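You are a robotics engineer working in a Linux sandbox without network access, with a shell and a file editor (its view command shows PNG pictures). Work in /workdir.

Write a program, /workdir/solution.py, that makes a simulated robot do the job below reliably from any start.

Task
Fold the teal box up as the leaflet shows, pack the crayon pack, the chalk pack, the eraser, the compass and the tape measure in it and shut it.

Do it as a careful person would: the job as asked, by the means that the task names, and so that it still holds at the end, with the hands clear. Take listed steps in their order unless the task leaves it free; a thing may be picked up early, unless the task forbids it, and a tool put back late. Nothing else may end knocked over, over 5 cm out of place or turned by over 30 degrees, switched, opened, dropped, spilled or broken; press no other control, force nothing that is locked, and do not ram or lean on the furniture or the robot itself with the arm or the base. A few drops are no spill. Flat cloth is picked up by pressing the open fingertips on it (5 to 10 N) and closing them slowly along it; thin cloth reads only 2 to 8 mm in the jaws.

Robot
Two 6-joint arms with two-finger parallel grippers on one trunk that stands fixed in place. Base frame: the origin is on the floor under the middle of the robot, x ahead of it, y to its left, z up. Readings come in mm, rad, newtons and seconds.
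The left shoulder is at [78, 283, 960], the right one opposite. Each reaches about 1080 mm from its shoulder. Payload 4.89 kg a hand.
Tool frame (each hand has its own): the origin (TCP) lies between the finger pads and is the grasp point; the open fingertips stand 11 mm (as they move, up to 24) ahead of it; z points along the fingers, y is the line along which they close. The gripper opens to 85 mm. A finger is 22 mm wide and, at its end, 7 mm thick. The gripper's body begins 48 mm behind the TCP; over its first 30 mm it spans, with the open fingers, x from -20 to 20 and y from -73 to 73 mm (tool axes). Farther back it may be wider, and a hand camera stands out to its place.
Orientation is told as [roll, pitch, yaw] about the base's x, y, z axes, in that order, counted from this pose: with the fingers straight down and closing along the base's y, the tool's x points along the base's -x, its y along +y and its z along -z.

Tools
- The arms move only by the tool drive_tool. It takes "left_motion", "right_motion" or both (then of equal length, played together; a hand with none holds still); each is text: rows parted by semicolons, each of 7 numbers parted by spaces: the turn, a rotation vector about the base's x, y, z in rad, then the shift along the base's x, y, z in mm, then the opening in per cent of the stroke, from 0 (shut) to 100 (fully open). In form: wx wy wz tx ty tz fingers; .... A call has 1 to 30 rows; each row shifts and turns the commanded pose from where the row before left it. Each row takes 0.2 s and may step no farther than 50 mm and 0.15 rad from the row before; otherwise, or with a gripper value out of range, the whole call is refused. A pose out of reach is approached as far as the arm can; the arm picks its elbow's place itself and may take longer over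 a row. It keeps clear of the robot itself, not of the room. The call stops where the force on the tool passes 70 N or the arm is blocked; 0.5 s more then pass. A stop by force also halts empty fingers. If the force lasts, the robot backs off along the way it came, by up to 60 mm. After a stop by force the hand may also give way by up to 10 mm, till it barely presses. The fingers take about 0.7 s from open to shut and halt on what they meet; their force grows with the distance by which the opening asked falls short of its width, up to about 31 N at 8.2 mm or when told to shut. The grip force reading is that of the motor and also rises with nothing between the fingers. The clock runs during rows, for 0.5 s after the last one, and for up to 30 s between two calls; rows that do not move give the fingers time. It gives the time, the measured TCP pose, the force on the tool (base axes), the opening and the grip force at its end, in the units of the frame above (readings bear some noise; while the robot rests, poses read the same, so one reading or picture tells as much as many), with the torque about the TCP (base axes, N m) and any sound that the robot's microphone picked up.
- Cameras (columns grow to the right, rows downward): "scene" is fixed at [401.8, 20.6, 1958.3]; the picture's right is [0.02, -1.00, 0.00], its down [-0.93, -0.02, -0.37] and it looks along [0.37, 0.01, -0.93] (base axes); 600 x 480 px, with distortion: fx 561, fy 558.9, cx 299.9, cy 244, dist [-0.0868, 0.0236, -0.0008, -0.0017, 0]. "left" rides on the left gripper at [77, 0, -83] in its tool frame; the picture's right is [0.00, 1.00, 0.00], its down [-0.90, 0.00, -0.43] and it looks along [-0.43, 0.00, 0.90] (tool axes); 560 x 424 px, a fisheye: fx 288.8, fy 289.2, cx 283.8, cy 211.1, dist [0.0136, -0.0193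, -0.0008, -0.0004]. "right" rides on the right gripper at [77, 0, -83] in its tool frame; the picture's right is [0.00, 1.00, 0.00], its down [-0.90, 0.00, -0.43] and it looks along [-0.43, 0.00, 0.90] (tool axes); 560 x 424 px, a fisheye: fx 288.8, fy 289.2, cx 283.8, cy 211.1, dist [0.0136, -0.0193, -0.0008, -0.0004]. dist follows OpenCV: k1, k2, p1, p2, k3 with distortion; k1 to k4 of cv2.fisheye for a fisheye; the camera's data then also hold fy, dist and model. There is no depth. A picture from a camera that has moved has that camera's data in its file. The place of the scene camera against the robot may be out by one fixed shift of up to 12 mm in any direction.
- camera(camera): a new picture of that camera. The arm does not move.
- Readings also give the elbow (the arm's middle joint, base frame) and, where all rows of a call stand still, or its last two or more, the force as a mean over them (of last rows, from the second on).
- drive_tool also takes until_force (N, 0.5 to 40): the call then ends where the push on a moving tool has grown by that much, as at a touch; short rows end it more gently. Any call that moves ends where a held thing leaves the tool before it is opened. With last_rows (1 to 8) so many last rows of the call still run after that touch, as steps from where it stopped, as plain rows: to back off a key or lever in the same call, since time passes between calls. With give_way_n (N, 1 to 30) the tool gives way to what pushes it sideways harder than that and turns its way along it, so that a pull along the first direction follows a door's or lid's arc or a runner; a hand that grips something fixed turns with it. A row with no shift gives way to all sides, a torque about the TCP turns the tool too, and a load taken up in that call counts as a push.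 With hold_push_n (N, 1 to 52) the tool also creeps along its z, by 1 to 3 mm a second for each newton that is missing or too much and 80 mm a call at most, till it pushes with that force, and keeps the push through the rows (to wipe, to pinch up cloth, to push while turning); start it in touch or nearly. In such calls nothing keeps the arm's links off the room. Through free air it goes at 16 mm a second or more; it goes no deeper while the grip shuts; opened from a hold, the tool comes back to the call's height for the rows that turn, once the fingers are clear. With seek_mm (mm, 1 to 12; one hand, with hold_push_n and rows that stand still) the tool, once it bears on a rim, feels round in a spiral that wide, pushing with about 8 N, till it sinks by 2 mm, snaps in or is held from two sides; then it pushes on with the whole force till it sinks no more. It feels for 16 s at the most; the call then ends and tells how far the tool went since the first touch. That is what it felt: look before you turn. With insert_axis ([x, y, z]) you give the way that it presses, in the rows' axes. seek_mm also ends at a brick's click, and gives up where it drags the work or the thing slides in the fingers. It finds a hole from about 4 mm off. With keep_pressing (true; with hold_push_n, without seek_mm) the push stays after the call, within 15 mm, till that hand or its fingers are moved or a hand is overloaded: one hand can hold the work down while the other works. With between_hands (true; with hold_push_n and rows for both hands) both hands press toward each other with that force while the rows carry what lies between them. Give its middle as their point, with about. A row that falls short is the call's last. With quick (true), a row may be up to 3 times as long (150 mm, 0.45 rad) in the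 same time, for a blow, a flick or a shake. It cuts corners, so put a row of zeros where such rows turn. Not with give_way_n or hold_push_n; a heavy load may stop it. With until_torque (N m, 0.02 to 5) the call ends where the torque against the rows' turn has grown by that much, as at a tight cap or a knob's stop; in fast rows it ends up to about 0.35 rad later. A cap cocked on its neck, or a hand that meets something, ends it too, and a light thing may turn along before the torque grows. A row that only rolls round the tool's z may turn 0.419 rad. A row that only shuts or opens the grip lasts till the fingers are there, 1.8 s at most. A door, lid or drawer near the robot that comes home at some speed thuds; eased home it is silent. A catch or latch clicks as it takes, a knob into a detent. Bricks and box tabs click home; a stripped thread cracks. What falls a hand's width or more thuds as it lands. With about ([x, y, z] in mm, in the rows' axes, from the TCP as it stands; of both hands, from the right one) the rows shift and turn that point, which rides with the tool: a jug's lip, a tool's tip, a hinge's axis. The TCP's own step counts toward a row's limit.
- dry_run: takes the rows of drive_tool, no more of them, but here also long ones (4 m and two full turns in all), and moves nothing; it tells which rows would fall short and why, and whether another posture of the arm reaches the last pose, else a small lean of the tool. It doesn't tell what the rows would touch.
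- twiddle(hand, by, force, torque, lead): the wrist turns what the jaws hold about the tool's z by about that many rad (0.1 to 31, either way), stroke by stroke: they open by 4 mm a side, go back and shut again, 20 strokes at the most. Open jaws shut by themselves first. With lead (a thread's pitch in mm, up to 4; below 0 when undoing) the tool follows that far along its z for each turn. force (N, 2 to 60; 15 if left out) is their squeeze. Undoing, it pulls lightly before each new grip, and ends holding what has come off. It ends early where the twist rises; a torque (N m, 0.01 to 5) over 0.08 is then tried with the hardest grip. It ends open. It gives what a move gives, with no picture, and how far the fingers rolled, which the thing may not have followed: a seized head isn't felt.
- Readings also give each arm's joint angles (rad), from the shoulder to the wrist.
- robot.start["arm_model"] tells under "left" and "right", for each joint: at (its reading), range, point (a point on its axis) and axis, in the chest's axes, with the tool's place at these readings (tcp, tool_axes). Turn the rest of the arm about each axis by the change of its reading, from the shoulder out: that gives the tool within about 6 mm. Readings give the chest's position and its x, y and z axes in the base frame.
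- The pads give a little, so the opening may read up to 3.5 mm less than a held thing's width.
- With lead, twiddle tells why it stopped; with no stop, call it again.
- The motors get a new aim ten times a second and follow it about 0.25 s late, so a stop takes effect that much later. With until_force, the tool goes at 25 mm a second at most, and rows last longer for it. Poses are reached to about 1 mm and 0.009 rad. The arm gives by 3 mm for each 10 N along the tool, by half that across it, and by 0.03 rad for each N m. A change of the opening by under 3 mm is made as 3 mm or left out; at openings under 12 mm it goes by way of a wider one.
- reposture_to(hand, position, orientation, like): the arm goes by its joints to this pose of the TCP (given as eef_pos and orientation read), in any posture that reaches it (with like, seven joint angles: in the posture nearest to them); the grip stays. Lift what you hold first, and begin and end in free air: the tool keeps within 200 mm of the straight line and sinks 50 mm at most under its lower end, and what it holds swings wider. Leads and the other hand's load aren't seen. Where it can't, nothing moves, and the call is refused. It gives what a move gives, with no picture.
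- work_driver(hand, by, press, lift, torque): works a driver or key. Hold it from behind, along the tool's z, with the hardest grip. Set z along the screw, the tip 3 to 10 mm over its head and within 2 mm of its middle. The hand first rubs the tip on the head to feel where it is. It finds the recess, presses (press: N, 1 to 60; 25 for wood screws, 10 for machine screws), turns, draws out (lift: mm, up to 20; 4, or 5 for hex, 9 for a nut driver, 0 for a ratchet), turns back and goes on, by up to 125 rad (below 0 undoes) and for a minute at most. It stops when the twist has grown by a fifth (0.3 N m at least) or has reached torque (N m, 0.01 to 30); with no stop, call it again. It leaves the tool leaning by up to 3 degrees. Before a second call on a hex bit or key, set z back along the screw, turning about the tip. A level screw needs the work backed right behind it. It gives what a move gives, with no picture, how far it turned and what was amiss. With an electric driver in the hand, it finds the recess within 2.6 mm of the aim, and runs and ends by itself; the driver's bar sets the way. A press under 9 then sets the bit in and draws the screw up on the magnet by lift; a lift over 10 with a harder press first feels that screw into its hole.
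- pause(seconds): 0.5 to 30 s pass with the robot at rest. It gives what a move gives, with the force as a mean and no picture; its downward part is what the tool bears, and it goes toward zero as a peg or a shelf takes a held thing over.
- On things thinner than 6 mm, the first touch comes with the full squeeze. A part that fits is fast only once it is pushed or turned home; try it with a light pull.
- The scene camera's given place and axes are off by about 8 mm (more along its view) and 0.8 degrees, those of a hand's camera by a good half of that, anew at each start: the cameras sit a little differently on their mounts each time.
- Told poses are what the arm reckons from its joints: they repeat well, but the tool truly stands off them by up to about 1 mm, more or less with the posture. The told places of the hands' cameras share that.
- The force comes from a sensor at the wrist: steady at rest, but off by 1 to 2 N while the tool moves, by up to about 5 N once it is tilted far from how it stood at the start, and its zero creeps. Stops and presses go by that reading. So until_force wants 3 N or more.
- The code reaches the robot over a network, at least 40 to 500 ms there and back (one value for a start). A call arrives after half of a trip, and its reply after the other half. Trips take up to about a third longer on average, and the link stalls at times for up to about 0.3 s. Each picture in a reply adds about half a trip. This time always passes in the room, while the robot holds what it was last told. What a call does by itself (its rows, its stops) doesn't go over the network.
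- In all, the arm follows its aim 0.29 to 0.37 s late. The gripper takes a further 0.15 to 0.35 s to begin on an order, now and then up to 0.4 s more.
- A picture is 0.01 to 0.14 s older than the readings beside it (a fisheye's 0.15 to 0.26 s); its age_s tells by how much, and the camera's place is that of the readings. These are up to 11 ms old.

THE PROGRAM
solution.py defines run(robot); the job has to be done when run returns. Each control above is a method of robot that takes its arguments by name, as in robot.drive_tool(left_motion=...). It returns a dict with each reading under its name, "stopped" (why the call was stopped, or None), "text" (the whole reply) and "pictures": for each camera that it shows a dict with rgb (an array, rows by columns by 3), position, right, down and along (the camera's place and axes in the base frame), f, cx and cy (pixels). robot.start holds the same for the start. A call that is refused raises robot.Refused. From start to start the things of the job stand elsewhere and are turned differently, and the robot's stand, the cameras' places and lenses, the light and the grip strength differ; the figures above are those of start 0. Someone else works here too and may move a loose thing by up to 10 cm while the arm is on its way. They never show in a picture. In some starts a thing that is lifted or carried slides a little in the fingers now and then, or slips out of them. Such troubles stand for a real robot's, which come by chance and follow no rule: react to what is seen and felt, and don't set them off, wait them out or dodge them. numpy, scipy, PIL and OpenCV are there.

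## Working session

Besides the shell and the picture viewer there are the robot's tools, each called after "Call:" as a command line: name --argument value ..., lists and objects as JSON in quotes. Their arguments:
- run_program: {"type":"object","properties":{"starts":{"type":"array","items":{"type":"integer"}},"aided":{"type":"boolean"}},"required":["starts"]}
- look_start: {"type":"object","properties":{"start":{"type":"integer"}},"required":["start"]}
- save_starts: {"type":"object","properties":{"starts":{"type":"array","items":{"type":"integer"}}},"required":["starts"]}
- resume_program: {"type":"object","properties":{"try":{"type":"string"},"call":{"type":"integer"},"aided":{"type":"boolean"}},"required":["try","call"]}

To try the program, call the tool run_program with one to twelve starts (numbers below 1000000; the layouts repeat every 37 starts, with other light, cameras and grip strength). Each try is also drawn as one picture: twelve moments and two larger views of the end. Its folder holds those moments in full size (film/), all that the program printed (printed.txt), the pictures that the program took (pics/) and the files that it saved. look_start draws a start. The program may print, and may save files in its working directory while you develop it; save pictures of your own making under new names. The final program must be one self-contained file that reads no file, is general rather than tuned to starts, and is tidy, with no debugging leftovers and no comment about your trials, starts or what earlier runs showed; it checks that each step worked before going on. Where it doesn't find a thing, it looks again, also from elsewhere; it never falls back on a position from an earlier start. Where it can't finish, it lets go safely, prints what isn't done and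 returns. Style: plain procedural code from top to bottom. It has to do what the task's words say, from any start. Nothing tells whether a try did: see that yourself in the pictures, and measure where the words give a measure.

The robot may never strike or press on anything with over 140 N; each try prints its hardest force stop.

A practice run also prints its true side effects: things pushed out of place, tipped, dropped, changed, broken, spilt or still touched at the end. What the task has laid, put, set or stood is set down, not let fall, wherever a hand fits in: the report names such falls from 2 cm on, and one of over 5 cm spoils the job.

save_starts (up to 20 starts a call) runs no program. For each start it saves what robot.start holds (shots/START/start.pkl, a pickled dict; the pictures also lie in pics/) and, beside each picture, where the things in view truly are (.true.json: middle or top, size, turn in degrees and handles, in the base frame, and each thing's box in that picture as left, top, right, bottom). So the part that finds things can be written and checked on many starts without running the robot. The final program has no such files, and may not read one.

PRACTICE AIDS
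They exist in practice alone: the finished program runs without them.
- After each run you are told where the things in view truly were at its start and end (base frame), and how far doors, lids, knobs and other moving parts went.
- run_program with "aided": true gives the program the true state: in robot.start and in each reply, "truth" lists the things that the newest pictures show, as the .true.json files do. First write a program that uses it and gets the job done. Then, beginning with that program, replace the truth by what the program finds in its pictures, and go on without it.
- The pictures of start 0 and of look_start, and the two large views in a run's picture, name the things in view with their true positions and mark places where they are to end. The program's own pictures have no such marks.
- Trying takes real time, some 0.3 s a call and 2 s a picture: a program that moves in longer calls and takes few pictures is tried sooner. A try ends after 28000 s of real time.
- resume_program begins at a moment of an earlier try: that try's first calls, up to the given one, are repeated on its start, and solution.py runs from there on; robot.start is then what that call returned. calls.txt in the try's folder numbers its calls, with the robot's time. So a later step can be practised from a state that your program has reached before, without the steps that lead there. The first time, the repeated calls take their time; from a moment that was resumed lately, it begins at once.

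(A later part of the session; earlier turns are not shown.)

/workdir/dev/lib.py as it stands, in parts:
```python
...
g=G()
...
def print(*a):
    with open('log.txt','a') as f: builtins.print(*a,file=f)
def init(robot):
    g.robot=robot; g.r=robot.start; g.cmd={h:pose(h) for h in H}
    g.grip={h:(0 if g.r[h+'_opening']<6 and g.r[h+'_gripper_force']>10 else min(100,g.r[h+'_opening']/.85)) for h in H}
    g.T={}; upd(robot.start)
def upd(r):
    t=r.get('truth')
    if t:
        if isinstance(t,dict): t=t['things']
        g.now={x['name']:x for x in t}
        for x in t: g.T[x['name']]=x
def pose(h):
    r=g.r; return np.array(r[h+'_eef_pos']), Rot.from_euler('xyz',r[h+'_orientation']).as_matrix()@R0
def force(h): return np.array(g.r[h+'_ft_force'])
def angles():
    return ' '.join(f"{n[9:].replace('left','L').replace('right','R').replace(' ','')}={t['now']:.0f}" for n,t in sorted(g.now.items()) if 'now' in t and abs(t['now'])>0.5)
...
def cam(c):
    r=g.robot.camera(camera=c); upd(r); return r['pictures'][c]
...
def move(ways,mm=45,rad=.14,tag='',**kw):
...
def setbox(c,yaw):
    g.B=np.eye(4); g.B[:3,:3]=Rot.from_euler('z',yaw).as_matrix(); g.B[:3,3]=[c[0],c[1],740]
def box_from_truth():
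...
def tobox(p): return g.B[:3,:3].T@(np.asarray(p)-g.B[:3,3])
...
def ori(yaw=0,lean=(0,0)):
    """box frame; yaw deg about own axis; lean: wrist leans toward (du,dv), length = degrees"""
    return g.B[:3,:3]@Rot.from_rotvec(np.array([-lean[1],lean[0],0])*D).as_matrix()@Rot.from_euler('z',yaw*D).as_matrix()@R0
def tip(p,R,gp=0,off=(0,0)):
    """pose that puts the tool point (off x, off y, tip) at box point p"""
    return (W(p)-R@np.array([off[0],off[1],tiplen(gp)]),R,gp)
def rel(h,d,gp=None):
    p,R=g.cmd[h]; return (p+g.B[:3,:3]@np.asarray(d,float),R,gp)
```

```bash
cd /workdir; cat > solution.py <<'E'
import sys; sys.path.insert(0,'/workdir/dev')
from lib import *
def run(robot):
    init(robot); setbox((811.7,-65.9),-.3*D)
    RR=g.cmd['right'][1]
    move({'right':[rel('right',(0,0,-.7))]},tag='down')
    move({'right':[rel('right',(10,0,0))]},mm=3,tag='in')
    for i in range(3): move({'right':[rel('right',(2,0,0))]},mm=3,tag='in'); print(force('left'),tobox(pose('left')[0]),g.r['right_orientation'],g.r['left_orientation'])
    p0=g.cmd['right'][0].copy()
    for a in (5,10,20,30,45,60,75):
        move({'right':[(p0+g.B[:3,:3]@[49*(1-np.cos(a*D)),0,49*np.sin(a*D)*(1 if a<=45 else .85)],RR)]},mm=4,tag=f'arc{a}')
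        if a in(20,75): cam('scene')
    move({'right':[rel('right',(-50,0,0))]},tag='back')
    cam('scene'); move({'right':[rel('right',(0,0,0))]},tag='zero')
E
```

```text
(no output)
```

Call:
resume_program --try "005_start3" --call 5 --aided true

```text
start 3: the program ran to its end; ended at 32 s after 17 calls; force stops 0; side effects: kit box is still touched; picture: runs/007_start3/film.png
truly, at the start (base frame, mm): teal box middle [812.0, -67.0, 741.0], turned 0.0 degrees; crayon pack middle [844.0, 332.0, 749.0], turned 158.0 degrees; teal box inside top [812.0, -66.0, 743.0], turned 0.0 degrees; chalk pack middle [738.0, 352.0, 750.0], turned -94.0 degrees; eraser middle [911.0, -321.0, 748.0], turned -29.0 degrees; compass middle [814.0, -328.0, 748.0], turned 69.0 degrees; tape measure middle [950.0, -482.0, 749.0], turned -7.0 degrees; teal box left lid wing middle [698.0, 132.0, 741.0], turned to 0.0 degrees (shut 90.0, open 0.0); teal box left back ear middle [687.0, 33.0, 741.0], turned to 0.0 degrees (shut 90.0, open 0.0); teal box left front ear middle [686.0, -169.0, 741.0], turned to -0.0 degrees (shut 90.0, open 0.0); teal box inner wall middle [811.0, -223.0, 741.0], turned to -0.0 degrees (shut 90.0, open 0.0); teal box wall top middle [811.0, -196.0, 741.0], turned to -0.0 degrees (shut 90.0, open 0.0); teal box left side middle [686.0, -67.0, 741.0], turned to 0.0 degrees (shut 90.0, open 0.0); teal box front wall middle [811.0, -168.0, 741.0], turned to -0.0 degrees (shut 90.0, open 0.0); teal box lid middle [813.0, 129.0, 741.0], turned to 0.0 degrees (shut 90.0, open 0.0); teal box lid flap middle [813.0, 220.0, 741.0], turned to 0.0 degrees (shut 90.0, open 0.0)
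truly, at the end (base frame, mm): teal box middle [817.0, -67.0, 741.0], turned 1.0 degrees; crayon pack middle [844.0, 332.0, 749.0], turned 158.0 degrees; teal box inside top [817.0, -65.0, 743.0], turned 1.0 degrees; chalk pack middle [738.0, 352.0, 750.0], turned -94.0 degrees; eraser middle [911.0, -321.0, 748.0], turned -29.0 degrees; compass middle [814.0, -328.0, 748.0], turned 69.0 degrees; tape measure middle [950.0, -482.0, 749.0], turned -7.0 degrees; teal box left side middle [691.0, -68.0, 742.0], turned to 1.0 degrees (shut 90.0, open 0.0); teal box back wall middle [816.0, 34.0, 741.0], turned to 0.0 degrees (shut 90.0, open 0.0); teal box left front ear middle [693.0, -170.0, 742.0], turned to 0.0 degrees (shut 90.0, open 0.0); teal box right side middle [943.0, -65.0, 742.0], turned to 0.0 degrees (shut 90.0, open 0.0); teal box front wall middle [818.0, -167.0, 742.0], turned to 0.0 degrees (shut 90.0, open 0.0); teal box right back ear middle [942.0, 35.0, 742.0], turned to 0.0 degrees (shut 90.0, open 0.0); teal box left back ear middle [691.0, 32.0, 742.0], turned to 0.0 degrees (shut 90.0, open 0.0); teal box wall top middle [818.0, -195.0, 742.0], turned to -0.0 degrees (shut 90.0, open 0.0); teal box lid middle [815.0, 130.0, 741.0], turned to -0.0 degrees (shut 90.0, open 0.0)
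truly, parts that move: teal box left lid wing turns from 90 (shut) to 0 (open) degrees: 0 at the start, 0 to 0 on the way, 0 at the end; teal box left back ear turns from 90 (shut) to 0 (open) degrees: 0 at the start, 0 to 0 on the way, 0 at the end; teal box left front ear turns from 90 (shut) to 0 (open) degrees: -0 at the start, -0 to -0 on the way, 0 at the end; teal box inner wall turns from 90 (shut) to 0 (open) degrees: -0 at the start, -0 to -0 on the way, -0 at the end; teal box wall top turns from 90 (shut) to 0 (open) degrees: -0 at the start, -0 to -0 on the way, -0 at the end; teal box left side turns from 90 (shut) to 0 (open) degrees: 0 at the start, 0 to 3 on the way, 1 at the end; teal box front wall turns from 90 (shut) to 0 (open) degrees: -0 at the start, -0 to -0 on the way, 0 at the end; teal box lid turns from 90 (shut) to 0 (open) degrees: 0 at the start, 0 to 0 on the way, -0 at the end
```

```bash
cd /workdir; cat $(ls -d runs/* | tail -1)/log.txt
```

```text
[12] down r: p[-164.5  -30.2   24.4] e[0.1 0.  0.7] F[-0.2  0.2  2.7] o0.0  box [812.0, -68.0, 741.0] 0.0 t0
[14] in r: p[-154.9  -30.5   24.5] e[-0.3 -0.3  0.8] F[-2.2  0.5  2.8] o0.0  box [812.0, -68.0, 741.0] 0.0 t0
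[15] in r: p[-153.6  -30.2   24.5] e[-1.  -0.   0.8] F[-3.3 -0.   3. ] o0.0  box [813.0, -67.0, 741.0] 0.0 t0
[1.  0.6 3.4] [10.4 22.2 28.1] [0.004, 0.0, 1.567] [-0.007, 0.616, 1.557]
[16] in r: p[-152.   -30.5   24.6] e[-1.4 -0.3  0.9] F[-4.8  0.1  3.4] o0.0  box [814.0, -67.0, 741.0] 0.0 t0
[1.7 0.7 4.3] [10.5 22.5 28.1] [0.004, 0.0, 1.567] [-0.007, 0.618, 1.557]
[18] in r: p[-149.9  -30.2   24.6] e[-1.3 -0.   0.9] F[-4.9 -0.5  4.1] o0.0  box [816.0, -67.0, 741.0] 0.0 t0
[1.9 0.9 3.8] [10.5 22.6 28.2] [0.004, 0.0, 1.567] [-0.007, 0.616, 1.557]
[19] arc5 r: p[-149.1  -30.3   27.1] e[-0.7 -0.1 -0.9] F[-2.4 -0.1 -1.8] o0.0 Lside=3 box [817.0, -67.0, 741.0] 0.0 t0
[20] arc10 r: p[-147.5  -30.6   31.7] e[ 0.4 -0.4 -0.5] F[ 0.   0.  -0.7] o0.0 Lside=1 box [817.0, -67.0, 741.0] 1.0 t0
[22] arc20 r: p[-145.7  -30.5   40.5] e[-0.1 -0.3  0. ] F[-0.1  0.1 -0.1] o0.0 Lside=1 box [817.0, -67.0, 741.0] 1.0 t0
[24] arc30 r: p[-141.9  -29.4   47.6] e[ 0.1  0.7 -0.6] F[-0.1  0.1 -0.3] o0.0 Lside=1 box [817.0, -67.0, 741.0] 1.0 t0
[25] arc45 r: p[-134.7  -29.7   58. ] e[-0.5  0.5 -0.3] F[ 0.2  0.  -0.2] o0.0 Lside=1 box [817.0, -67.0, 741.0] 1.0 t0
[27] arc60 r: p[-124.2  -30.3   59.5] e[-0.1 -0.1 -0.3] F[-0.2  0.2  0.2] o0.0 Lside=1 box [817.0, -67.0, 741.0] 1.0 t0
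[28] arc75 r: p[-112.5  -29.5   63.4] e[-0.2  0.7 -0.5] F[0.3 0.2 0.2] o0.0 Lside=1 box [817.0, -67.0, 741.0] 1.0 t0
[30] back r: p[-161.8  -30.    63.6] e[ 0.5  0.1 -0.3] F[0.2 0.3 0. ] o0.0 Lside=1 box [817.0, -67.0, 741.0] 1.0 t0
[32] zero r: p[-161.7  -29.8   63.6] e[ 0.6  0.3 -0.3] F[0.6 0.3 0. ] o0.0 Lside=1 box [817.0, -67.0, 741.0] 1.0 t0
```

```bash
cd /workdir; cat > solution.py <<'E'
import sys; sys.path.insert(0,'/workdir/dev')
from lib import *
def run(robot):
    init(robot); setbox((811.7,-65.9),-.3*D)
    RR=g.cmd['right'][1]
    move({'left':[rel('left',(0,0,0))]*4},hold_push_n=25,keep_pressing=True,insert_axis=[0,0,-1],tag='press')
    move({'right':[rel('right',(0,0,-.7))]},tag='down')
    move({'right':[rel('right',(10,0,0))]},mm=3,tag='in')
    for i in range(3): move({'right':[rel('right',(2,0,0))]},mm=3,tag='in'); print(force('left'),tobox(pose('left')[0]),g.r['right_orientation'],g.r['left_orientation'])
    p0=g.cmd['right'][0].copy()
    for a in (5,10,20,30,45,60,75):
        move({'right':[(p0+g.B[:3,:3]@[49*(1-np.cos(a*D)),0,49*np.sin(a*D)*(1 if a<=45 else .85)],RR)]},mm=4,tag=f'arc{a}')
        if a in(20,75): cam('scene')
    move({'right':[rel('right',(-50,0,0))]},tag='back')
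    cam('scene'); move({'right':[rel('right',(0,0,0))]},tag='zero')
E
```

```text
(no output)
```

Call:
resume_program --try "005_start3" --call 5 --aided true

```text
start 3: the program ran to its end; ended at 35 s after 18 calls; force stops 0; side effects: kit box is still touched; picture: runs/008_start3/film.png
truly, at the start (base frame, mm): teal box middle [812.0, -67.0, 741.0], turned 0.0 degrees; crayon pack middle [844.0, 332.0, 749.0], turned 158.0 degrees; teal box inside top [812.0, -66.0, 743.0], turned 0.0 degrees; chalk pack middle [738.0, 352.0, 750.0], turned -94.0 degrees; eraser middle [911.0, -321.0, 748.0], turned -29.0 degrees; compass middle [814.0, -328.0, 748.0], turned 69.0 degrees; tape measure middle [950.0, -482.0, 749.0], turned -7.0 degrees; teal box left lid wing middle [698.0, 132.0, 741.0], turned to 0.0 degrees (shut 90.0, open 0.0); teal box left back ear middle [687.0, 33.0, 741.0], turned to 0.0 degrees (shut 90.0, open 0.0); teal box left front ear middle [686.0, -169.0, 741.0], turned to -0.0 degrees (shut 90.0, open 0.0); teal box inner wall middle [811.0, -223.0, 741.0], turned to -0.0 degrees (shut 90.0, open 0.0); teal box wall top middle [811.0, -196.0, 741.0], turned to -0.0 degrees (shut 90.0, open 0.0); teal box left side middle [686.0, -67.0, 741.0], turned to 0.0 degrees (shut 90.0, open 0.0); teal box front wall middle [811.0, -168.0, 741.0], turned to -0.0 degrees (shut 90.0, open 0.0); teal box lid middle [813.0, 129.0, 741.0], turned to 0.0 degrees (shut 90.0, open 0.0); teal box lid flap middle [813.0, 220.0, 741.0], turned to 0.0 degrees (shut 90.0, open 0.0)
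truly, at the end (base frame, mm): teal box middle [815.0, -67.0, 741.0], turned 0.0 degrees; crayon pack middle [844.0, 332.0, 749.0], turned 158.0 degrees; teal box inside top [815.0, -66.0, 743.0], turned 0.0 degrees; chalk pack middle [738.0, 352.0, 750.0], turned -94.0 degrees; eraser middle [911.0, -321.0, 748.0], turned -29.0 degrees; compass middle [814.0, -328.0, 748.0], turned 69.0 degrees; tape measure middle [950.0, -482.0, 749.0], turned -7.0 degrees; teal box left side middle [690.0, -67.0, 742.0], turned to 0.1 degrees (shut 90.0, open 0.0); teal box back wall middle [815.0, 34.0, 741.0], turned to 0.1 degrees (shut 90.0, open 0.0); teal box left front ear middle [690.0, -170.0, 742.0], turned to -0.0 degrees (shut 90.0, open 0.0); teal box right side middle [941.0, -67.0, 741.0], turned to 0.1 degrees (shut 90.0, open 0.0); teal box front wall middle [815.0, -168.0, 741.0], turned to -0.0 degrees (shut 90.0, open 0.0); teal box right back ear middle [941.0, 33.0, 742.0], turned to 0.1 degrees (shut 90.0, open 0.0); teal box left back ear middle [690.0, 33.0, 742.0], turned to 0.1 degrees (shut 90.0, open 0.0); teal box wall top middle [815.0, -195.0, 741.0], turned to -0.0 degrees (shut 90.0, open 0.0); teal box lid middle [815.0, 129.0, 742.0], turned to -0.1 degrees (shut 90.0, open 0.0)
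truly, parts that move: teal box left lid wing turns from 90 (shut) to 0 (open) degrees: 0 at the start, 0 to 0 on the way, 0 at the end; teal box left back ear turns from 90 (shut) to 0 (open) degrees: 0 at the start, 0 to 0.1 on the way, 0.1 at the end; teal box left front ear turns from 90 (shut) to 0 (open) degrees: -0 at the start, -0 to -0 on the way, -0 at the end; teal box inner wall turns from 90 (shut) to 0 (open) degrees: -0 at the start, -0 to -0 on the way, -0 at the end; teal box wall top turns from 90 (shut) to 0 (open) degrees: -0 at the start, -0 to -0 on the way, -0 at the end; teal box left side turns from 90 (shut) to 0 (open) degrees: 0 at the start, 0 to 15.3 on the way, 0.1 at the end; teal box front wall turns from 90 (shut) to 0 (open) degrees: -0 at the start, -0 to -0 on the way, -0 at the end; teal box lid turns from 90 (shut) to 0 (open) degrees: 0 at the start, -0.1 to 0 on the way, -0.1 at the end
```

```bash
cd /workdir; cat $(ls -d runs/* | tail -1)/log.txt
```

```text
[13] press l: p[10.9 22.2 27.3] e[0. 0. 0.] F[-5.5  1.9 24.7] o44.0  box [812.0, -68.0, 741.0] 0.0 t0
[15] down r: p[-164.8  -30.1   24.4] e[-0.2  0.1  0.7] F[-2.6 -0.3  4.1] o0.0  box [812.0, -68.0, 741.0] 0.0 t0
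[17] in r: p[-155.   -30.1   24.5] e[-0.4  0.1  0.8] F[-3.3  0.1  4.2] o0.0  box [812.0, -68.0, 741.0] 0.0 t0
[18] in r: p[-154.1  -30.    24.4] e[-1.5  0.2  0.7] F[-6.9  0.1  5.1] o0.0  box [812.0, -68.0, 741.0] 0.0 t0
[-4.3  1.5 24.2] [11.  22.2 27.3] [0.005, 0.0, 1.567] [-0.005, 0.625, 1.555]
[19] in r: p[-153.4  -30.2   24.5] e[-2.8 -0.   0.8] F[-10.   -0.7   5.9] o0.0  box [812.0, -68.0, 741.0] 0.0 t0
[-2.9  1.3 24.1] [11.3 22.2 27.3] [0.009, 0.0, 1.567] [-0.005, 0.625, 1.555]
[20] in r: p[-152.1  -30.3   24.5] e[-3.5 -0.1  0.8] F[-12.1  -1.1   6.1] o0.0  box [813.0, -67.0, 741.0] 0.0 t0
[-0.6  1.5 23.7] [12.1 22.2 27.4] [0.01, 0.0, 1.567] [-0.009, 0.625, 1.555]
[21] arc5 r: p[-151.4  -30.5   25.5] e[-3.  -0.3 -2.5] F[-8.2 -0.  -0.4] o0.0 Lside=1 box [814.0, -67.0, 741.0] 0.0 t0
[23] arc10 r: p[-150.5  -30.6   29.5] e[-2.6 -0.4 -2.7] F[-7.9 -2.  -0.8] o0.0 Lside=6 box [815.0, -67.0, 741.0] 0.0 t0
[24] arc20 r: p[-148.3  -30.5   37.5] e[-2.7 -0.3 -3. ] F[-7.9  0.2 -2.1] o0.0 Lside=15 box [815.0, -67.0, 741.0] 0.0 t0
[26] arc30 r: p[-141.9  -29.7   47.7] e[ 0.1  0.4 -0.5] F[ 0.1  0.1 -0.1] o0.0  box [815.0, -67.0, 741.0] 0.0 t0
[29] arc45 r: p[-134.9  -30.    58.2] e[-0.7  0.2 -0.1] F[0.3 0.  0. ] o0.0  box [815.0, -67.0, 741.0] 0.0 t0
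[30] arc60 r: p[-124.5  -30.2   60. ] e[-0.4  0.   0.2] F[0.4 0.3 0. ] o0.0  box [815.0, -67.0, 741.0] 0.0 t0
[32] arc75 r: p[-112.6  -29.8   63.7] e[-0.3  0.4 -0.2] F[-0.2  0.2  0. ] o0.0  box [815.0, -67.0, 741.0] 0.0 t0
[34] back r: p[-162.2  -30.1   63.7] e[ 0.1  0.  -0.2] F[ 0.3  0.3 -0.1] o0.0  box [815.0, -67.0, 741.0] 0.0 t0
[35] zero r: p[-162.6  -30.    64.1] e[-0.3  0.2  0.2] F[ 0.5 -0.2 -0.3] o0.0  box [815.0, -67.0, 741.0] 0.0 t0
```

```bash
cd /workdir; cat > solution.py <<'E'
import sys; sys.path.insert(0,'/workdir/dev')
from lib import *
def run(robot):
    init(robot); box_from_truth()
    RL=ori(90,(0,30)); RR=ori(0,(0,0))
    move({'left':[tip((20,0,120),RL,40),tip((20,0,12),RL,40)],'right':[tip((-168,-10,150),RR),tip((-168,-10,6),RR)]},tag='app')
    move({'left':[rel('left',(0,0,0))]*4},hold_push_n=45,keep_pressing=True,insert_axis=[0,0,-1],tag='press')
    move({'right':[tip((-168,-10,-.7),RR)]},mm=3,tag='down')
    cam('scene')
    def at(a,r,dz=0): return tip((-101.3-r*np.cos(a*D)-11,-10,r*np.sin(a*D)+dz),RR)
    move({'right':[at(0,42,-.5)]},mm=4,tag='in')
    for a0 in (0,10,20,30,40):
        move({'right':[at(a0+5,42,1.5),at(a0+10,42,1.5)]},mm=5,tag=f'arc{a0+10}')
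    move({'right':[at(a,47,0) for a in (45,40,35,30,25,20)]+[at(20,60)]},mm=5,tag='back')
    cam('scene')
    move({'right':[at(2,60)]},tag='low')
    for A in (60,90,120,150):
        path=[at(a,40,0) for a in range(10,A+1,10)]
        move({'right':path},mm=10,tag=f'to{A}')
        cam('scene')
        move({'right':path[::-1]},mm=10,tag='ret')
    cam('scene')
E
```

```text
(no output)
```

Call:
run_program --starts '[3]' --aided true

```text
start 3: the program ran to its end; ended at 48 s after 26 calls; force stops 0; side effects: kit box is still touched; picture: runs/009_start3/film.png
truly, at the start (base frame, mm): teal box middle [812.0, -67.0, 741.0], turned 0.0 degrees; crayon pack middle [844.0, 332.0, 749.0], turned 158.0 degrees; teal box inside top [812.0, -66.0, 743.0], turned 0.0 degrees; chalk pack middle [738.0, 352.0, 750.0], turned -94.0 degrees; eraser middle [911.0, -321.0, 748.0], turned -29.0 degrees; compass middle [814.0, -328.0, 748.0], turned 69.0 degrees; tape measure middle [950.0, -482.0, 749.0], turned -7.0 degrees; teal box left lid wing middle [698.0, 132.0, 741.0], turned to 0.0 degrees (shut 90.0, open 0.0); teal box left back ear middle [687.0, 33.0, 741.0], turned to 0.0 degrees (shut 90.0, open 0.0); teal box left front ear middle [686.0, -169.0, 741.0], turned to -0.0 degrees (shut 90.0, open 0.0); teal box inner wall middle [811.0, -223.0, 741.0], turned to -0.0 degrees (shut 90.0, open 0.0); teal box wall top middle [811.0, -196.0, 741.0], turned to -0.0 degrees (shut 90.0, open 0.0); teal box left side middle [686.0, -67.0, 741.0], turned to 0.0 degrees (shut 90.0, open 0.0); teal box front wall middle [811.0, -168.0, 741.0], turned to -0.0 degrees (shut 90.0, open 0.0); teal box lid middle [813.0, 129.0, 741.0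], turned to 0.0 degrees (shut 90.0, open 0.0); teal box lid flap middle [813.0, 220.0, 741.0], turned to 0.0 degrees (shut 90.0, open 0.0)
truly, at the end (base frame, mm): teal box middle [814.0, -68.0, 741.0], turned 0.0 degrees; crayon pack middle [844.0, 332.0, 749.0], turned 158.0 degrees; teal box inside top [814.0, -66.0, 743.0], turned 0.0 degrees; chalk pack middle [738.0, 352.0, 750.0], turned -94.0 degrees; eraser middle [911.0, -321.0, 748.0], turned -29.0 degrees; compass middle [814.0, -328.0, 748.0], turned 69.0 degrees; tape measure middle [950.0, -482.0, 749.0], turned -7.0 degrees; teal box left side middle [688.0, -67.0, 744.0], turned to 5.2 degrees (shut 90.0, open 0.0); teal box back wall middle [815.0, 33.0, 741.0], turned to 0.1 degrees (shut 90.0, open 0.0); teal box left front ear middle [688.0, -169.0, 744.0], turned to -0.0 degrees (shut 90.0, open 0.0); teal box right side middle [940.0, -68.0, 742.0], turned to 0.1 degrees (shut 90.0, open 0.0); teal box left back ear middle [689.0, 33.0, 744.0], turned to 0.1 degrees (shut 90.0, open 0.0); teal box front wall middle [813.0, -168.0, 742.0], turned to 0.0 degrees (shut 90.0, open 0.0); teal box right back ear middle [940.0, 32.0, 742.0], turned to 0.1 degrees (shut 90.0, open 0.0); teal box wall top middle [813.0, -196.0, 742.0], turned to -0.0 degrees (shut 90.0, open 0.0); teal box right front ear middle [939.0, -171.0, 742.0], turned to -0.0 degrees (shut 90.0, open 0.0)
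truly, parts that move: teal box left lid wing turns from 90 (shut) to 0 (open) degrees: 0 at the start, 0 to 0 on the way, 0 at the end; teal box left back ear turns from 90 (shut) to 0 (open) degrees: 0 at the start, 0 to 0.1 on the way, 0.1 at the end; teal box left front ear turns from 90 (shut) to 0 (open) degrees: -0 at the start, -0 to -0 on the way, -0 at the end; teal box inner wall turns from 90 (shut) to 0 (open) degrees: -0 at the start, -0 to -0 on the way, -0 at the end; teal box wall top turns from 90 (shut) to 0 (open) degrees: -0 at the start, -0 to -0 on the way, -0 at the end; teal box left side turns from 90 (shut) to 0 (open) degrees: 0 at the start, 0 to 16.1 on the way, 5.2 at the end; teal box front wall turns from 90 (shut) to 0 (open) degrees: -0 at the start, -0 to -0 on the way, 0 at the end; teal box lid turns from 90 (shut) to 0 (open) degrees: 0 at the start, 0 to 0 on the way, 0 at the end
```

```bash
cd /workdir; cat $(ls -d runs/* | tail -1)/log.txt
```

```text
box [811.7 -65.9] -0.3010133200056649 11
[4] app l: p[19.5 11.  31.9] e[-0.5 -0.3  0.3] F[0.3 0.5 1. ] o33.5 r: p[-168.6   -9.7   30.5] e[-0.6  0.3 -0. ] F[-0.1 -0.  -0.1] o0.0  box [812.0, -67.0, 741.0] 0.0 t0
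[6] press l: p[20.4 11.  28.4] e[0. 0. 0.] F[-5.   2.5 37.1] o35.6  box [812.0, -68.0, 741.0] 0.0 t0
[8] down r: p[-168.9   -9.7   24.6] e[-0.9  0.3  0.8] F[-0.8  0.1  2.1] o0.0  box [812.0, -68.0, 741.0] 0.0 t0
[10] in r: p[-159.2   -9.9   24.7] e[-4.9  0.1  0.7] F[-14.1  -3.    4.1] o0.0  box [812.0, -68.0, 741.0] 0.0 t0
[12] arc10 r: p[-158.3   -9.7   31.5] e[-4.7  0.3 -1.8] F[-11.7  -2.7  -1. ] o0.0 Lside=8 box [813.0, -67.0, 741.0] 0.0 t0
[13] arc20 r: p[-156.6   -9.7   38. ] e[-4.9  0.3 -2.4] F[-10.7  -2.1  -1.9] o0.0 Lside=16 box [813.0, -67.0, 741.0] 0.0 t0
[14] arc30 r: p[-148.8   -9.3   47. ] e[-0.2  0.7  0. ] F[-0.2  0.3  0. ] o0.0 Lside=4 box [813.0, -67.0, 741.0] 0.0 t0
[16] arc40 r: p[-144.6   -9.5   53.2] e[-0.2  0.5  0.2] F[0.2 0.4 0. ] o0.0 Lside=4 box [813.0, -67.0, 741.0] 0.0 t0
[17] arc50 r: p[-139.6   -9.5   58.7] e[-0.3  0.5  0.5] F[-0.5  0.2  0.1] o0.0 Lside=4 box [813.0, -67.0, 741.0] 0.0 t0
[20] back r: p[-169.1   -9.8   45.8] e[-0.4  0.2  0.8] F[ 0.3  0.2 -0.3] o0.0 Lside=4 box [813.0, -67.0, 741.0] 0.0 t0
[21] low r: p[-172.9   -9.4   27. ] e[-0.7  0.6  0.4] F[-0.1  0.1  0.2] o0.0 Lside=4 box [813.0, -68.0, 741.0] 0.0 t0
[24] to60 r: p[-132.7   -9.6   59.3] e[-0.4  0.4  0.2] F[-0.2 -0.1 -0.5] o0.0 Lside=7 box [814.0, -68.0, 741.0] 0.0 t0
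[26] ret r: p[-152.6  -10.1   32. ] e[-0.9 -0.1  0.6] F[ 0.5  0.4 -0.1] o0.0 Lside=5 box [814.0, -68.0, 741.0] 0.0 t0
[29] to90 r: p[-112.7   -9.7   64.9] e[-0.4  0.3  0.4] F[-0.2 -0.2  0.1] o0.0 Lside=5 box [814.0, -68.0, 741.0] 0.0 t0
[32] ret r: p[-151.8   -9.4   32. ] e[-0.1  0.6  0.6] F[0.1 0.1 0.5] o0.0 Lside=5 box [814.0, -68.0, 741.0] 0.0 t0
[36] to120 r: p[-92.7  -9.   59.6] e[-0.4  1.   0.5] F[ 0.2 -0.1  0.1] o0.0 Lside=5 box [814.0, -68.0, 741.0] 0.0 t0
[39] ret r: p[-152.4   -9.6   32. ] e[-0.7  0.4  0.6] F[ 0.4 -0.1  0.7] o0.0 Lside=5 box [814.0, -68.0, 741.0] 0.0 t0
[43] to150 r: p[-78.   -8.9  45. ] e[-0.4  1.1  0.5] F[ 0.2  0.  -0.2] o0.0 Lside=5 box [814.0, -68.0, 741.0] 0.0 t0
[48] ret r: p[-152.6   -9.7   32. ] e[-0.9  0.3  0.6] F[-0.1  0.3 -0.1] o0.0 Lside=5 box [814.0, -68.0, 741.0] 0.0 t0
```

```bash
cd /workdir; cat runs/009_start3/calls.txt | head -12 | tr '\n' ';'; cat > solution.py <<'E'
import sys; sys.path.insert(0,'/workdir/dev')
from lib import *
def run(robot):
    init(robot); setbox((813,-65.9),-.3*D)
    RR=ori(0,(0,0))
    def at(a,r,dz=0): return tip((-101.3-r*np.cos(a*D)-11,-10,r*np.sin(a*D)+dz),RR)
    move({'right':[at(30,60),at(0,56,-.3)]},mm=10,tag='low')
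    move({'right':[at(0,42,-.3)]},mm=4,tag='in')
    for a0 in (0,10,20,30,40):
        move({'right':[at(a0+5,42,-1-a0/10),at(a0+10,42,-1-a0/10)]},mm=5,tag=f'arc{a0+10}')
    move({'right':[at(a,42,-3) for a in (45,40,35,30,25,20)]+[at(15,55)]},mm=5,tag='back')
    cam('scene')
    for A in (60,90,120,150):
        path=[at(a,40,0) for a in range(10,A+1,10)]
        move({'right':path},mm=10,tag=f'to{A}')
        cam('scene')
        move({'right':path[::-1]},mm=10,tag='ret')
    cam('scene')
    for k in range(3):
        g.r=robot.pause(seconds=10); upd(g.r); print(angles())
E
```

```text
1 4.0 s drive_tool;2 5.7 s drive_tool;3 8.1 s drive_tool;4 8.4 s camera;5 10.2 s drive_tool;6 11.7 s drive_tool;7 13.0 s drive_tool;8 14.3 s drive_tool;9 15.7 s drive_tool;10 16.9 s drive_tool;11 19.9 s drive_tool;12 20.1 s camera;
```

Call:
resume_program --try "009_start3" --call 8 --aided true

```text
start 3: the program ran to its end; ended at 87 s after 25 calls; force stops 0; side effects: kit box is still touched; picture: runs/010_start3/film.png
truly, at the start (base frame, mm): teal box middle [812.0, -67.0, 741.0], turned 0.0 degrees; crayon pack middle [844.0, 332.0, 749.0], turned 158.0 degrees; teal box inside top [812.0, -66.0, 743.0], turned 0.0 degrees; chalk pack middle [738.0, 352.0, 750.0], turned -94.0 degrees; eraser middle [911.0, -321.0, 748.0], turned -29.0 degrees; compass middle [814.0, -328.0, 748.0], turned 69.0 degrees; tape measure middle [950.0, -482.0, 749.0], turned -7.0 degrees; teal box left lid wing middle [698.0, 132.0, 741.0], turned to 0.0 degrees (shut 90.0, open 0.0); teal box left back ear middle [687.0, 33.0, 741.0], turned to 0.0 degrees (shut 90.0, open 0.0); teal box left front ear middle [686.0, -169.0, 741.0], turned to -0.0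 degrees (shut 90.0, open 0.0); teal box inner wall middle [811.0, -223.0, 741.0], turned to -0.0 degrees (shut 90.0, open 0.0); teal box wall top middle [811.0, -196.0, 741.0], turned to -0.0 degrees (shut 90.0, open 0.0); teal box left side middle [686.0, -67.0, 741.0], turned to 0.0 degrees (shut 90.0, open 0.0); teal box front wall middle [811.0, -168.0, 741.0], turned to -0.0 degrees (shut 90.0, open 0.0); teal box lid middle [813.0, 129.0, 741.0], turned to 0.0 degrees (shut 90.0, open 0.0); teal box lid flap middle [813.0, 220.0, 741.0], turned to 0.0 degrees (shut 90.0, open 0.0)
truly, at the end (base frame, mm): teal box middle [816.0, -68.0, 741.0], turned 0.0 degrees; crayon pack middle [844.0, 332.0, 749.0], turned 158.0 degrees; teal box inside top [816.0, -66.0, 743.0], turned 0.0 degrees; chalk pack middle [738.0, 352.0, 750.0], turned -94.0 degrees; eraser middle [911.0, -321.0, 748.0], turned -29.0 degrees; compass middle [814.0, -328.0, 748.0], turned 69.0 degrees; tape measure middle [950.0, -482.0, 749.0], turned -7.0 degrees; teal box left side middle [708.0, -67.0, 765.0], turned to 75.2 degrees (shut 90.0, open 0.0); teal box back wall middle [817.0, 33.0, 741.0], turned to 0.1 degrees (shut 90.0, open 0.0); teal box left front ear middle [704.0, -169.0, 764.0], turned to -6.3 degrees (shut 90.0, open 0.0); teal box right side middle [942.0, -69.0, 742.0], turned to 0.1 degrees (shut 90.0, open 0.0); teal box left back ear middle [706.0, 33.0, 764.0], turned to -6.3 degrees (shut 90.0, open 0.0); teal box front wall middle [815.0, -168.0, 742.0], turned to 0.0 degrees (shut 90.0, open 0.0); teal box right back ear middle [942.0, 32.0, 742.0], turned to 0.2 degrees (shut 90.0, open 0.0); teal box wall top middle [815.0, -196.0, 742.0], turned to -0.0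 degrees (shut 90.0, open 0.0); teal box right front ear middle [941.0, -171.0, 742.0], turned to -0.0 degrees (shut 90.0, open 0.0)
truly, parts that move: teal box left lid wing turns from 90 (shut) to 0 (open) degrees: 0 at the start, 0 to 0 on the way, 0 at the end; teal box left back ear turns from 90 (shut) to 0 (open) degrees: 0 at the start, -17.3 to 0.1 on the way, -6.3 at the end; teal box left front ear turns from 90 (shut) to 0 (open) degrees: -0 at the start, -17.4 to -0 on the way, -6.3 at the end; teal box inner wall turns from 90 (shut) to 0 (open) degrees: -0 at the start, -0 to -0 on the way, -0 at the end; teal box wall top turns from 90 (shut) to 0 (open) degrees: -0 at the start, -0 to -0 on the way, -0 at the end; teal box left side turns from 90 (shut) to 0 (open) degrees: 0 at the start, 0 to 143.1 on the way, 75.2 at the end; teal box front wall turns from 90 (shut) to 0 (open) degrees: -0 at the start, -0 to -0 on the way, 0 at the end; teal box lid turns from 90 (shut) to 0 (open) degrees: 0 at the start, 0 to 0 on the way, 0 at the end
```

```bash
cd /workdir; cat $(ls -d runs/* | tail -1)/log.txt
```

```text
[16] low r: p[-168.9  -10.4   25. ] e[-0.6 -0.4  0.8] F[0.1 0.6 0.1] o0.0 Lside=4 box [813.0, -67.0, 741.0] 0.0 t0
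[18] in r: p[-159.2  -10.5   24.6] e[-4.9 -0.5  0.4] F[-14.4  -3.5   4.2] o0.0 Lside=4 box [813.0, -67.0, 741.0] 0.0 t0
[20] arc10 r: p[-158.3  -10.3   29.4] e[-4.7 -0.3 -1.4] F[-11.7  -2.5   0.1] o0.0 Lside=10 box [814.0, -67.0, 741.0] 0.0 t0
[21] arc20 r: p[-156.5  -10.5   35.9] e[-4.8 -0.5 -1. ] F[-12.7  -0.2  -0.2] o0.0 Lside=18 box [814.0, -67.0, 741.0] 0.0 t0
[22] arc30 r: p[-154.1  -10.1   41.6] e[-5.5 -0.1 -0.9] F[-13.8  -3.    1. ] o0.0 Lside=25 box [815.0, -67.0, 741.0] 0.0 t0
[23] arc40 r: p[-150.   -10.3   48.3] e[-5.6 -0.3  0.8] F[-15.6  -3.7   4.7] o0.0 Lside=34 box [815.0, -67.0, 741.0] 0.0 t0
[25] arc50 r: p[-143.9   -9.8   54.5] e[-4.6  0.3  2.8] F[-13.7  -0.8   8.1] o0.0 Lside=46 box [815.0, -67.0, 741.0] 0.0 t0
[27] back r: p[-165.5   -9.9   39.1] e[-0.   0.1  0.4] F[ 0.3  0.6 -0.1] o0.0 Lside=20 box [815.0, -67.0, 741.0] 0.0 t0
[30] to60 r: p[-134.1  -10.2   59.9] e[-1.8 -0.2  0.8] F[-4.5 -2.2  0.9] o0.0 Lside=61 box [815.0, -67.0, 741.0] 0.0 t0
[33] ret r: p[-154.9   -9.7   33.1] e[-3.2  0.3  1.7] F[-7.6 -1.   3.6] o0.0 Lside=21 box [815.0, -67.0, 741.0] 0.0 t0
[35] to90 r: p[-113.7  -10.1   65.3] e[-1.4 -0.1  0.8] F[-3.5  0.4  1.4] o0.0 Lside=87 box [815.0, -67.0, 741.0] 0.0 t0
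[38] ret r: p[-152.3  -10.    32.4] e[-0.7  0.   1. ] F[0.4 0.2 0. ] o0.0 Lside=44 box [815.0, -67.0, 741.0] 0.0 t0
[42] to120 r: p[-92.9 -10.1  60.8] e[-0.6 -0.1  1.7] F[-2.7  0.7  2.1] o0.0 Lside=118 box [816.0, -67.0, 741.0] 0.0 t0
[46] ret r: p[-152.3  -10.2   31.9] e[-0.7 -0.2  0.5] F[0.3 0.1 0.2] o0.0 Lside=61 box [816.0, -67.0, 741.0] 0.0 t0
[49] to150 r: p[-79.8  -9.7  50.5] e[-2.1  0.3  6. ] F[-8.  -1.8 12.3] o0.0 Lbackear=-14 Lfrontear=-14 Lside=142 box [816.0, -67.0, 741.0] 0.0 t0
[54] ret r: p[-152.2  -10.7   31.8] e[-0.6 -0.7  0.4] F[-0.1 -0.1  0.2] o0.0 Lbackear=-6 Lfrontear=-6 Lside=75 box [816.0, -67.0, 741.0] 0.0 t0
Lbackear=-6 Lfrontear=-6 Lside=75
Lbackear=-6 Lfrontear=-6 Lside=75
Lbackear=-6 Lfrontear=-6 Lside=75
```

```bash
cd /workdir; cat runs/010_start3/calls.txt | tr '\n' ';'; python3 -c "import mujoco" ; cat > solution.py <<'E'
import sys; sys.path.insert(0,'/workdir/dev')
from lib import *
def run(robot):
    init(robot); setbox((816,-65.9),-.3*D)
    RR=ori(0,(0,0))
    def at(a,r,dz=0): return tip((-101.3-r*np.cos(a*D)-11*np.clip((180-a)/60,0,1),-10,r*np.sin(a*D)+dz),RR)
    move({'right':[at(40,40)]},tag='x')
    for A,w in ((140,0),(140,0),(140,10),(150,0),(160,0),(170,0),(180,0)):
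        path=[at(a,40,3) for a in range(50,A+1,10)]
        move({'right':path},mm=10,tag=f'to{A}')
        if w: g.r=robot.pause(seconds=w); upd(g.r); print(angles(),force('right'))
        move({'right':path[::-1]},mm=10,tag='ret')
    cam('scene')
E
```

```text
1 4.0 s drive_tool;2 5.7 s drive_tool;3 8.1 s drive_tool;4 8.4 s camera;5 10.2 s drive_tool;6 11.7 s drive_tool;7 13.0 s drive_tool;8 14.3 s drive_tool;9 16.4 s drive_tool;10 18.2 s drive_tool;11 19.5 s drive_tool;12 20.8 s drive_tool;13 22.1 s drive_tool;14 23.4 s drive_tool;15 24.7 s drive_tool;16 27.4 s drive_tool;17 27.7 s camera;18 30.1 s drive_tool;19 30.4 s camera;20 32.7 s drive_tool;21 35.4 s drive_tool;22 35.6 s camera;23 38.5 s drive_tool;24 41.8 s drive_tool;25 42.1 s camera;26 45.5 s drive_tool;27 49.4 s drive_tool;28 49.7 s camera;29 53.8 s drive_tool;30 54.0 s camera;31 65.0 s pause;32 75.7 s pause;33 86.5 s pause;
```

Call:
resume_program --try "010_start3" --call 26 --aided true

```text
start 3: the program ran to its end; ended at 103 s after 17 calls; force stops 0; side effects: kit box is still touched; picture: runs/011_start3/film.png
truly, at the start (base frame, mm): teal box middle [812.0, -67.0, 741.0], turned 0.0 degrees; crayon pack middle [844.0, 332.0, 749.0], turned 158.0 degrees; teal box inside top [812.0, -66.0, 743.0], turned 0.0 degrees; chalk pack middle [738.0, 352.0, 750.0], turned -94.0 degrees; eraser middle [911.0, -321.0, 748.0], turned -29.0 degrees; compass middle [814.0, -328.0, 748.0], turned 69.0 degrees; tape measure middle [950.0, -482.0, 749.0], turned -7.0 degrees; teal box left lid wing middle [698.0, 132.0, 741.0], turned to 0.0 degrees (shut 90.0, open 0.0); teal box left back ear middle [687.0, 33.0, 741.0], turned to 0.0 degrees (shut 90.0, open 0.0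); teal box left front ear middle [686.0, -169.0, 741.0], turned to -0.0 degrees (shut 90.0, open 0.0); teal box inner wall middle [811.0, -223.0, 741.0], turned to -0.0 degrees (shut 90.0, open 0.0); teal box wall top middle [811.0, -196.0, 741.0], turned to -0.0 degrees (shut 90.0, open 0.0); teal box left side middle [686.0, -67.0, 741.0], turned to 0.0 degrees (shut 90.0, open 0.0); teal box front wall middle [811.0, -168.0, 741.0], turned to -0.0 degrees (shut 90.0, open 0.0); teal box lid middle [813.0, 129.0, 741.0], turned to 0.0 degrees (shut 90.0, open 0.0); teal box lid flap middle [813.0, 220.0, 741.0], turned to 0.0 degrees (shut 90.0, open 0.0)
truly, at the end (base frame, mm): teal box middle [818.0, -67.0, 741.0], turned -1.0 degrees; crayon pack middle [844.0, 332.0, 749.0], turned 158.0 degrees; teal box inside top [818.0, -66.0, 743.0], turned -1.0 degrees; chalk pack middle [738.0, 352.0, 750.0], turned -94.0 degrees; eraser middle [911.0, -321.0, 748.0], turned -29.0 degrees; compass middle [814.0, -328.0, 748.0], turned 69.0 degrees; tape measure middle [950.0, -482.0, 749.0], turned -7.0 degrees; teal box left side middle [718.0, -66.0, 766.0], turned to 94.0 degrees (shut 90.0, open 0.0); teal box back wall middle [819.0, 33.0, 741.0], turned to 0.2 degrees (shut 90.0, open 0.0); teal box left front ear middle [698.0, -161.0, 767.0], turned to -41.4 degrees (shut 90.0, open 0.0); teal box left back ear middle [701.0, 27.0, 767.0], turned to -41.4 degrees (shut 90.0, open 0.0); teal box right side middle [944.0, -68.0, 742.0], turned to 0.1 degrees (shut 90.0, open 0.0); teal box front wall middle [817.0, -168.0, 742.0], turned to 0.0 degrees (shut 90.0, open 0.0); teal box right back ear middle [944.0, 32.0, 742.0], turned to 0.2 degrees (shut 90.0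, open 0.0); teal box wall top middle [817.0, -195.0, 742.0], turned to -0.0 degrees (shut 90.0, open 0.0); teal box right front ear middle [943.0, -171.0, 742.0], turned to -0.0 degrees (shut 90.0, open 0.0)
truly, parts that move: teal box left lid wing turns from 90 (shut) to 0 (open) degrees: 0 at the start, 0 to 0 on the way, 0 at the end; teal box left back ear turns from 90 (shut) to 0 (open) degrees: 0 at the start, -78.8 to 0.1 on the way, -41.4 at the end; teal box left front ear turns from 90 (shut) to 0 (open) degrees: -0 at the start, -78.8 to -0 on the way, -41.4 at the end; teal box inner wall turns from 90 (shut) to 0 (open) degrees: -0 at the start, -0 to -0 on the way, -0 at the end; teal box wall top turns from 90 (shut) to 0 (open) degrees: -0 at the start, -0 to -0 on the way, -0 at the end; teal box left side turns from 90 (shut) to 0 (open) degrees: 0 at the start, 0 to 162.3 on the way, 94 at the end; teal box front wall turns from 90 (shut) to 0 (open) degrees: -0 at the start, -0 to -0 on the way, 0 at the end; teal box lid turns from 90 (shut) to 0 (open) degrees: 0 at the start, 0 to 0 on the way, 0 at the end
```

```bash
cd /workdir; cat $(ls -d runs/* | tail -1)/log.txt
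```

```text
[47] x r: p[-142.5   -9.6   50.7] e[0.5 0.4 0.5] F[ 0.4 -0.2 -0.1] o0.0 Lside=61 box [816.0, -67.0, 741.0] 0.0 t0
[50] to140 r: p[-80.6  -9.5  54.6] e[-2.6  0.5  1.4] F[-10.2  -1.1   3.9] o0.0 Lbackear=-9 Lfrontear=-9 Lside=140 box [816.0, -67.0, 741.0] 0.0 t0
[52] ret r: p[-137.7   -9.8   58.2] e[0.4 0.2 0.1] F[0.5 0.  0.4] o0.0 Lbackear=-1 Lfrontear=-1 Lside=72 box [816.0, -67.0, 741.0] 0.0 t0
[55] to140 r: p[-80.5  -9.5  54.6] e[-2.5  0.5  1.4] F[-10.1  -0.8   3.4] o0.0 Lbackear=-8 Lfrontear=-8 Lside=140 box [816.0, -67.0, 741.0] 0.0 t0
[58] ret r: p[-138.2   -9.5   58.5] e[-0.1  0.5  0.4] F[ 0.6 -0.3  0.1] o0.0 Lbackear=-1 Lfrontear=-1 Lside=76 box [816.0, -67.0, 741.0] 0.0 t0
[61] to140 r: p[-80.6  -9.7  54.7] e[-2.6  0.3  1.5] F[-9.3 -0.8  3.7] o0.0 Lbackear=-9 Lfrontear=-9 Lside=140 box [816.0, -67.0, 741.0] 0.0 t0
Lbackear=-13 Lfrontear=-13 Lside=141 [-6.5 -0.8  2.9]
[75] ret r: p[-138.3   -9.5   58.6] e[-0.2  0.5  0.5] F[ 0.7 -0.1  0.2] o0.0 Lbackear=-1 Lfrontear=-1 Lside=84 box [816.0, -68.0, 741.0] 0.0 t0
[78] to150 r: p[-77.6  -9.4  51. ] e[-5.4  0.6  3.5] F[-17.9  -3.7   9.5] o0.0 Lbackear=-21 Lfrontear=-21 Lside=145 box [816.0, -67.0, 741.0] 0.0 t0
[81] ret r: p[-137.7  -10.    58.2] e[ 0.3 -0.   0.1] F[ 0.  -0.1  0.5] o0.0 Lbackear=-11 Lfrontear=-11 Lside=85 box [816.0, -67.0, 741.0] 0.0 t0
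[84] to160 r: p[-73.1  -9.2  47.4] e[-5.7  0.8  6.2] F[-21.9  -3.2  13.9] o0.0 Lbackear=-42 Lfrontear=-42 Lside=152 box [817.0, -67.0, 741.0] 0.0 t0
[88] ret r: p[-137.4   -9.5   58.7] e[0.7 0.5 0.6] F[ 1.  -0.2  0.1] o0.0 Lbackear=-31 Lfrontear=-31 Lside=88 box [817.0, -67.0, 741.0] 0.0 t0
[91] to170 r: p[-68.3  -8.8  41.5] e[-4.5  1.3  7.1] F[-18.7  -2.4  16.8] o0.0 Lbackear=-79 Lfrontear=-79 Lside=161 box [817.0, -67.0, 741.0] 0.0 t0
[95] ret r: p[-138.2   -9.6   58.8] e[-0.1  0.4  0.7] F[0.4 0.3 0.2] o0.0 Lbackear=-38 Lfrontear=-38 Lside=92 box [818.0, -67.0, 741.0] 0.0 t0
[98] to180 r: p[-67.8  -9.   40.5] e[-6.4  1.1 13. ] F[-28.   -5.3  27.4] o0.0 Lbackear=-79 Lfrontear=-79 Lside=162 box [818.0, -67.0, 741.0] 0.0 t0
[102] ret r: p[-138.2   -9.5   58.4] e[-0.1  0.5  0.3] F[ 0.4 -0.6  0.2] o0.0 Lbackear=-41 Lfrontear=-41 Lside=94 box [818.0, -67.0, 741.0] -1.0 t0
```

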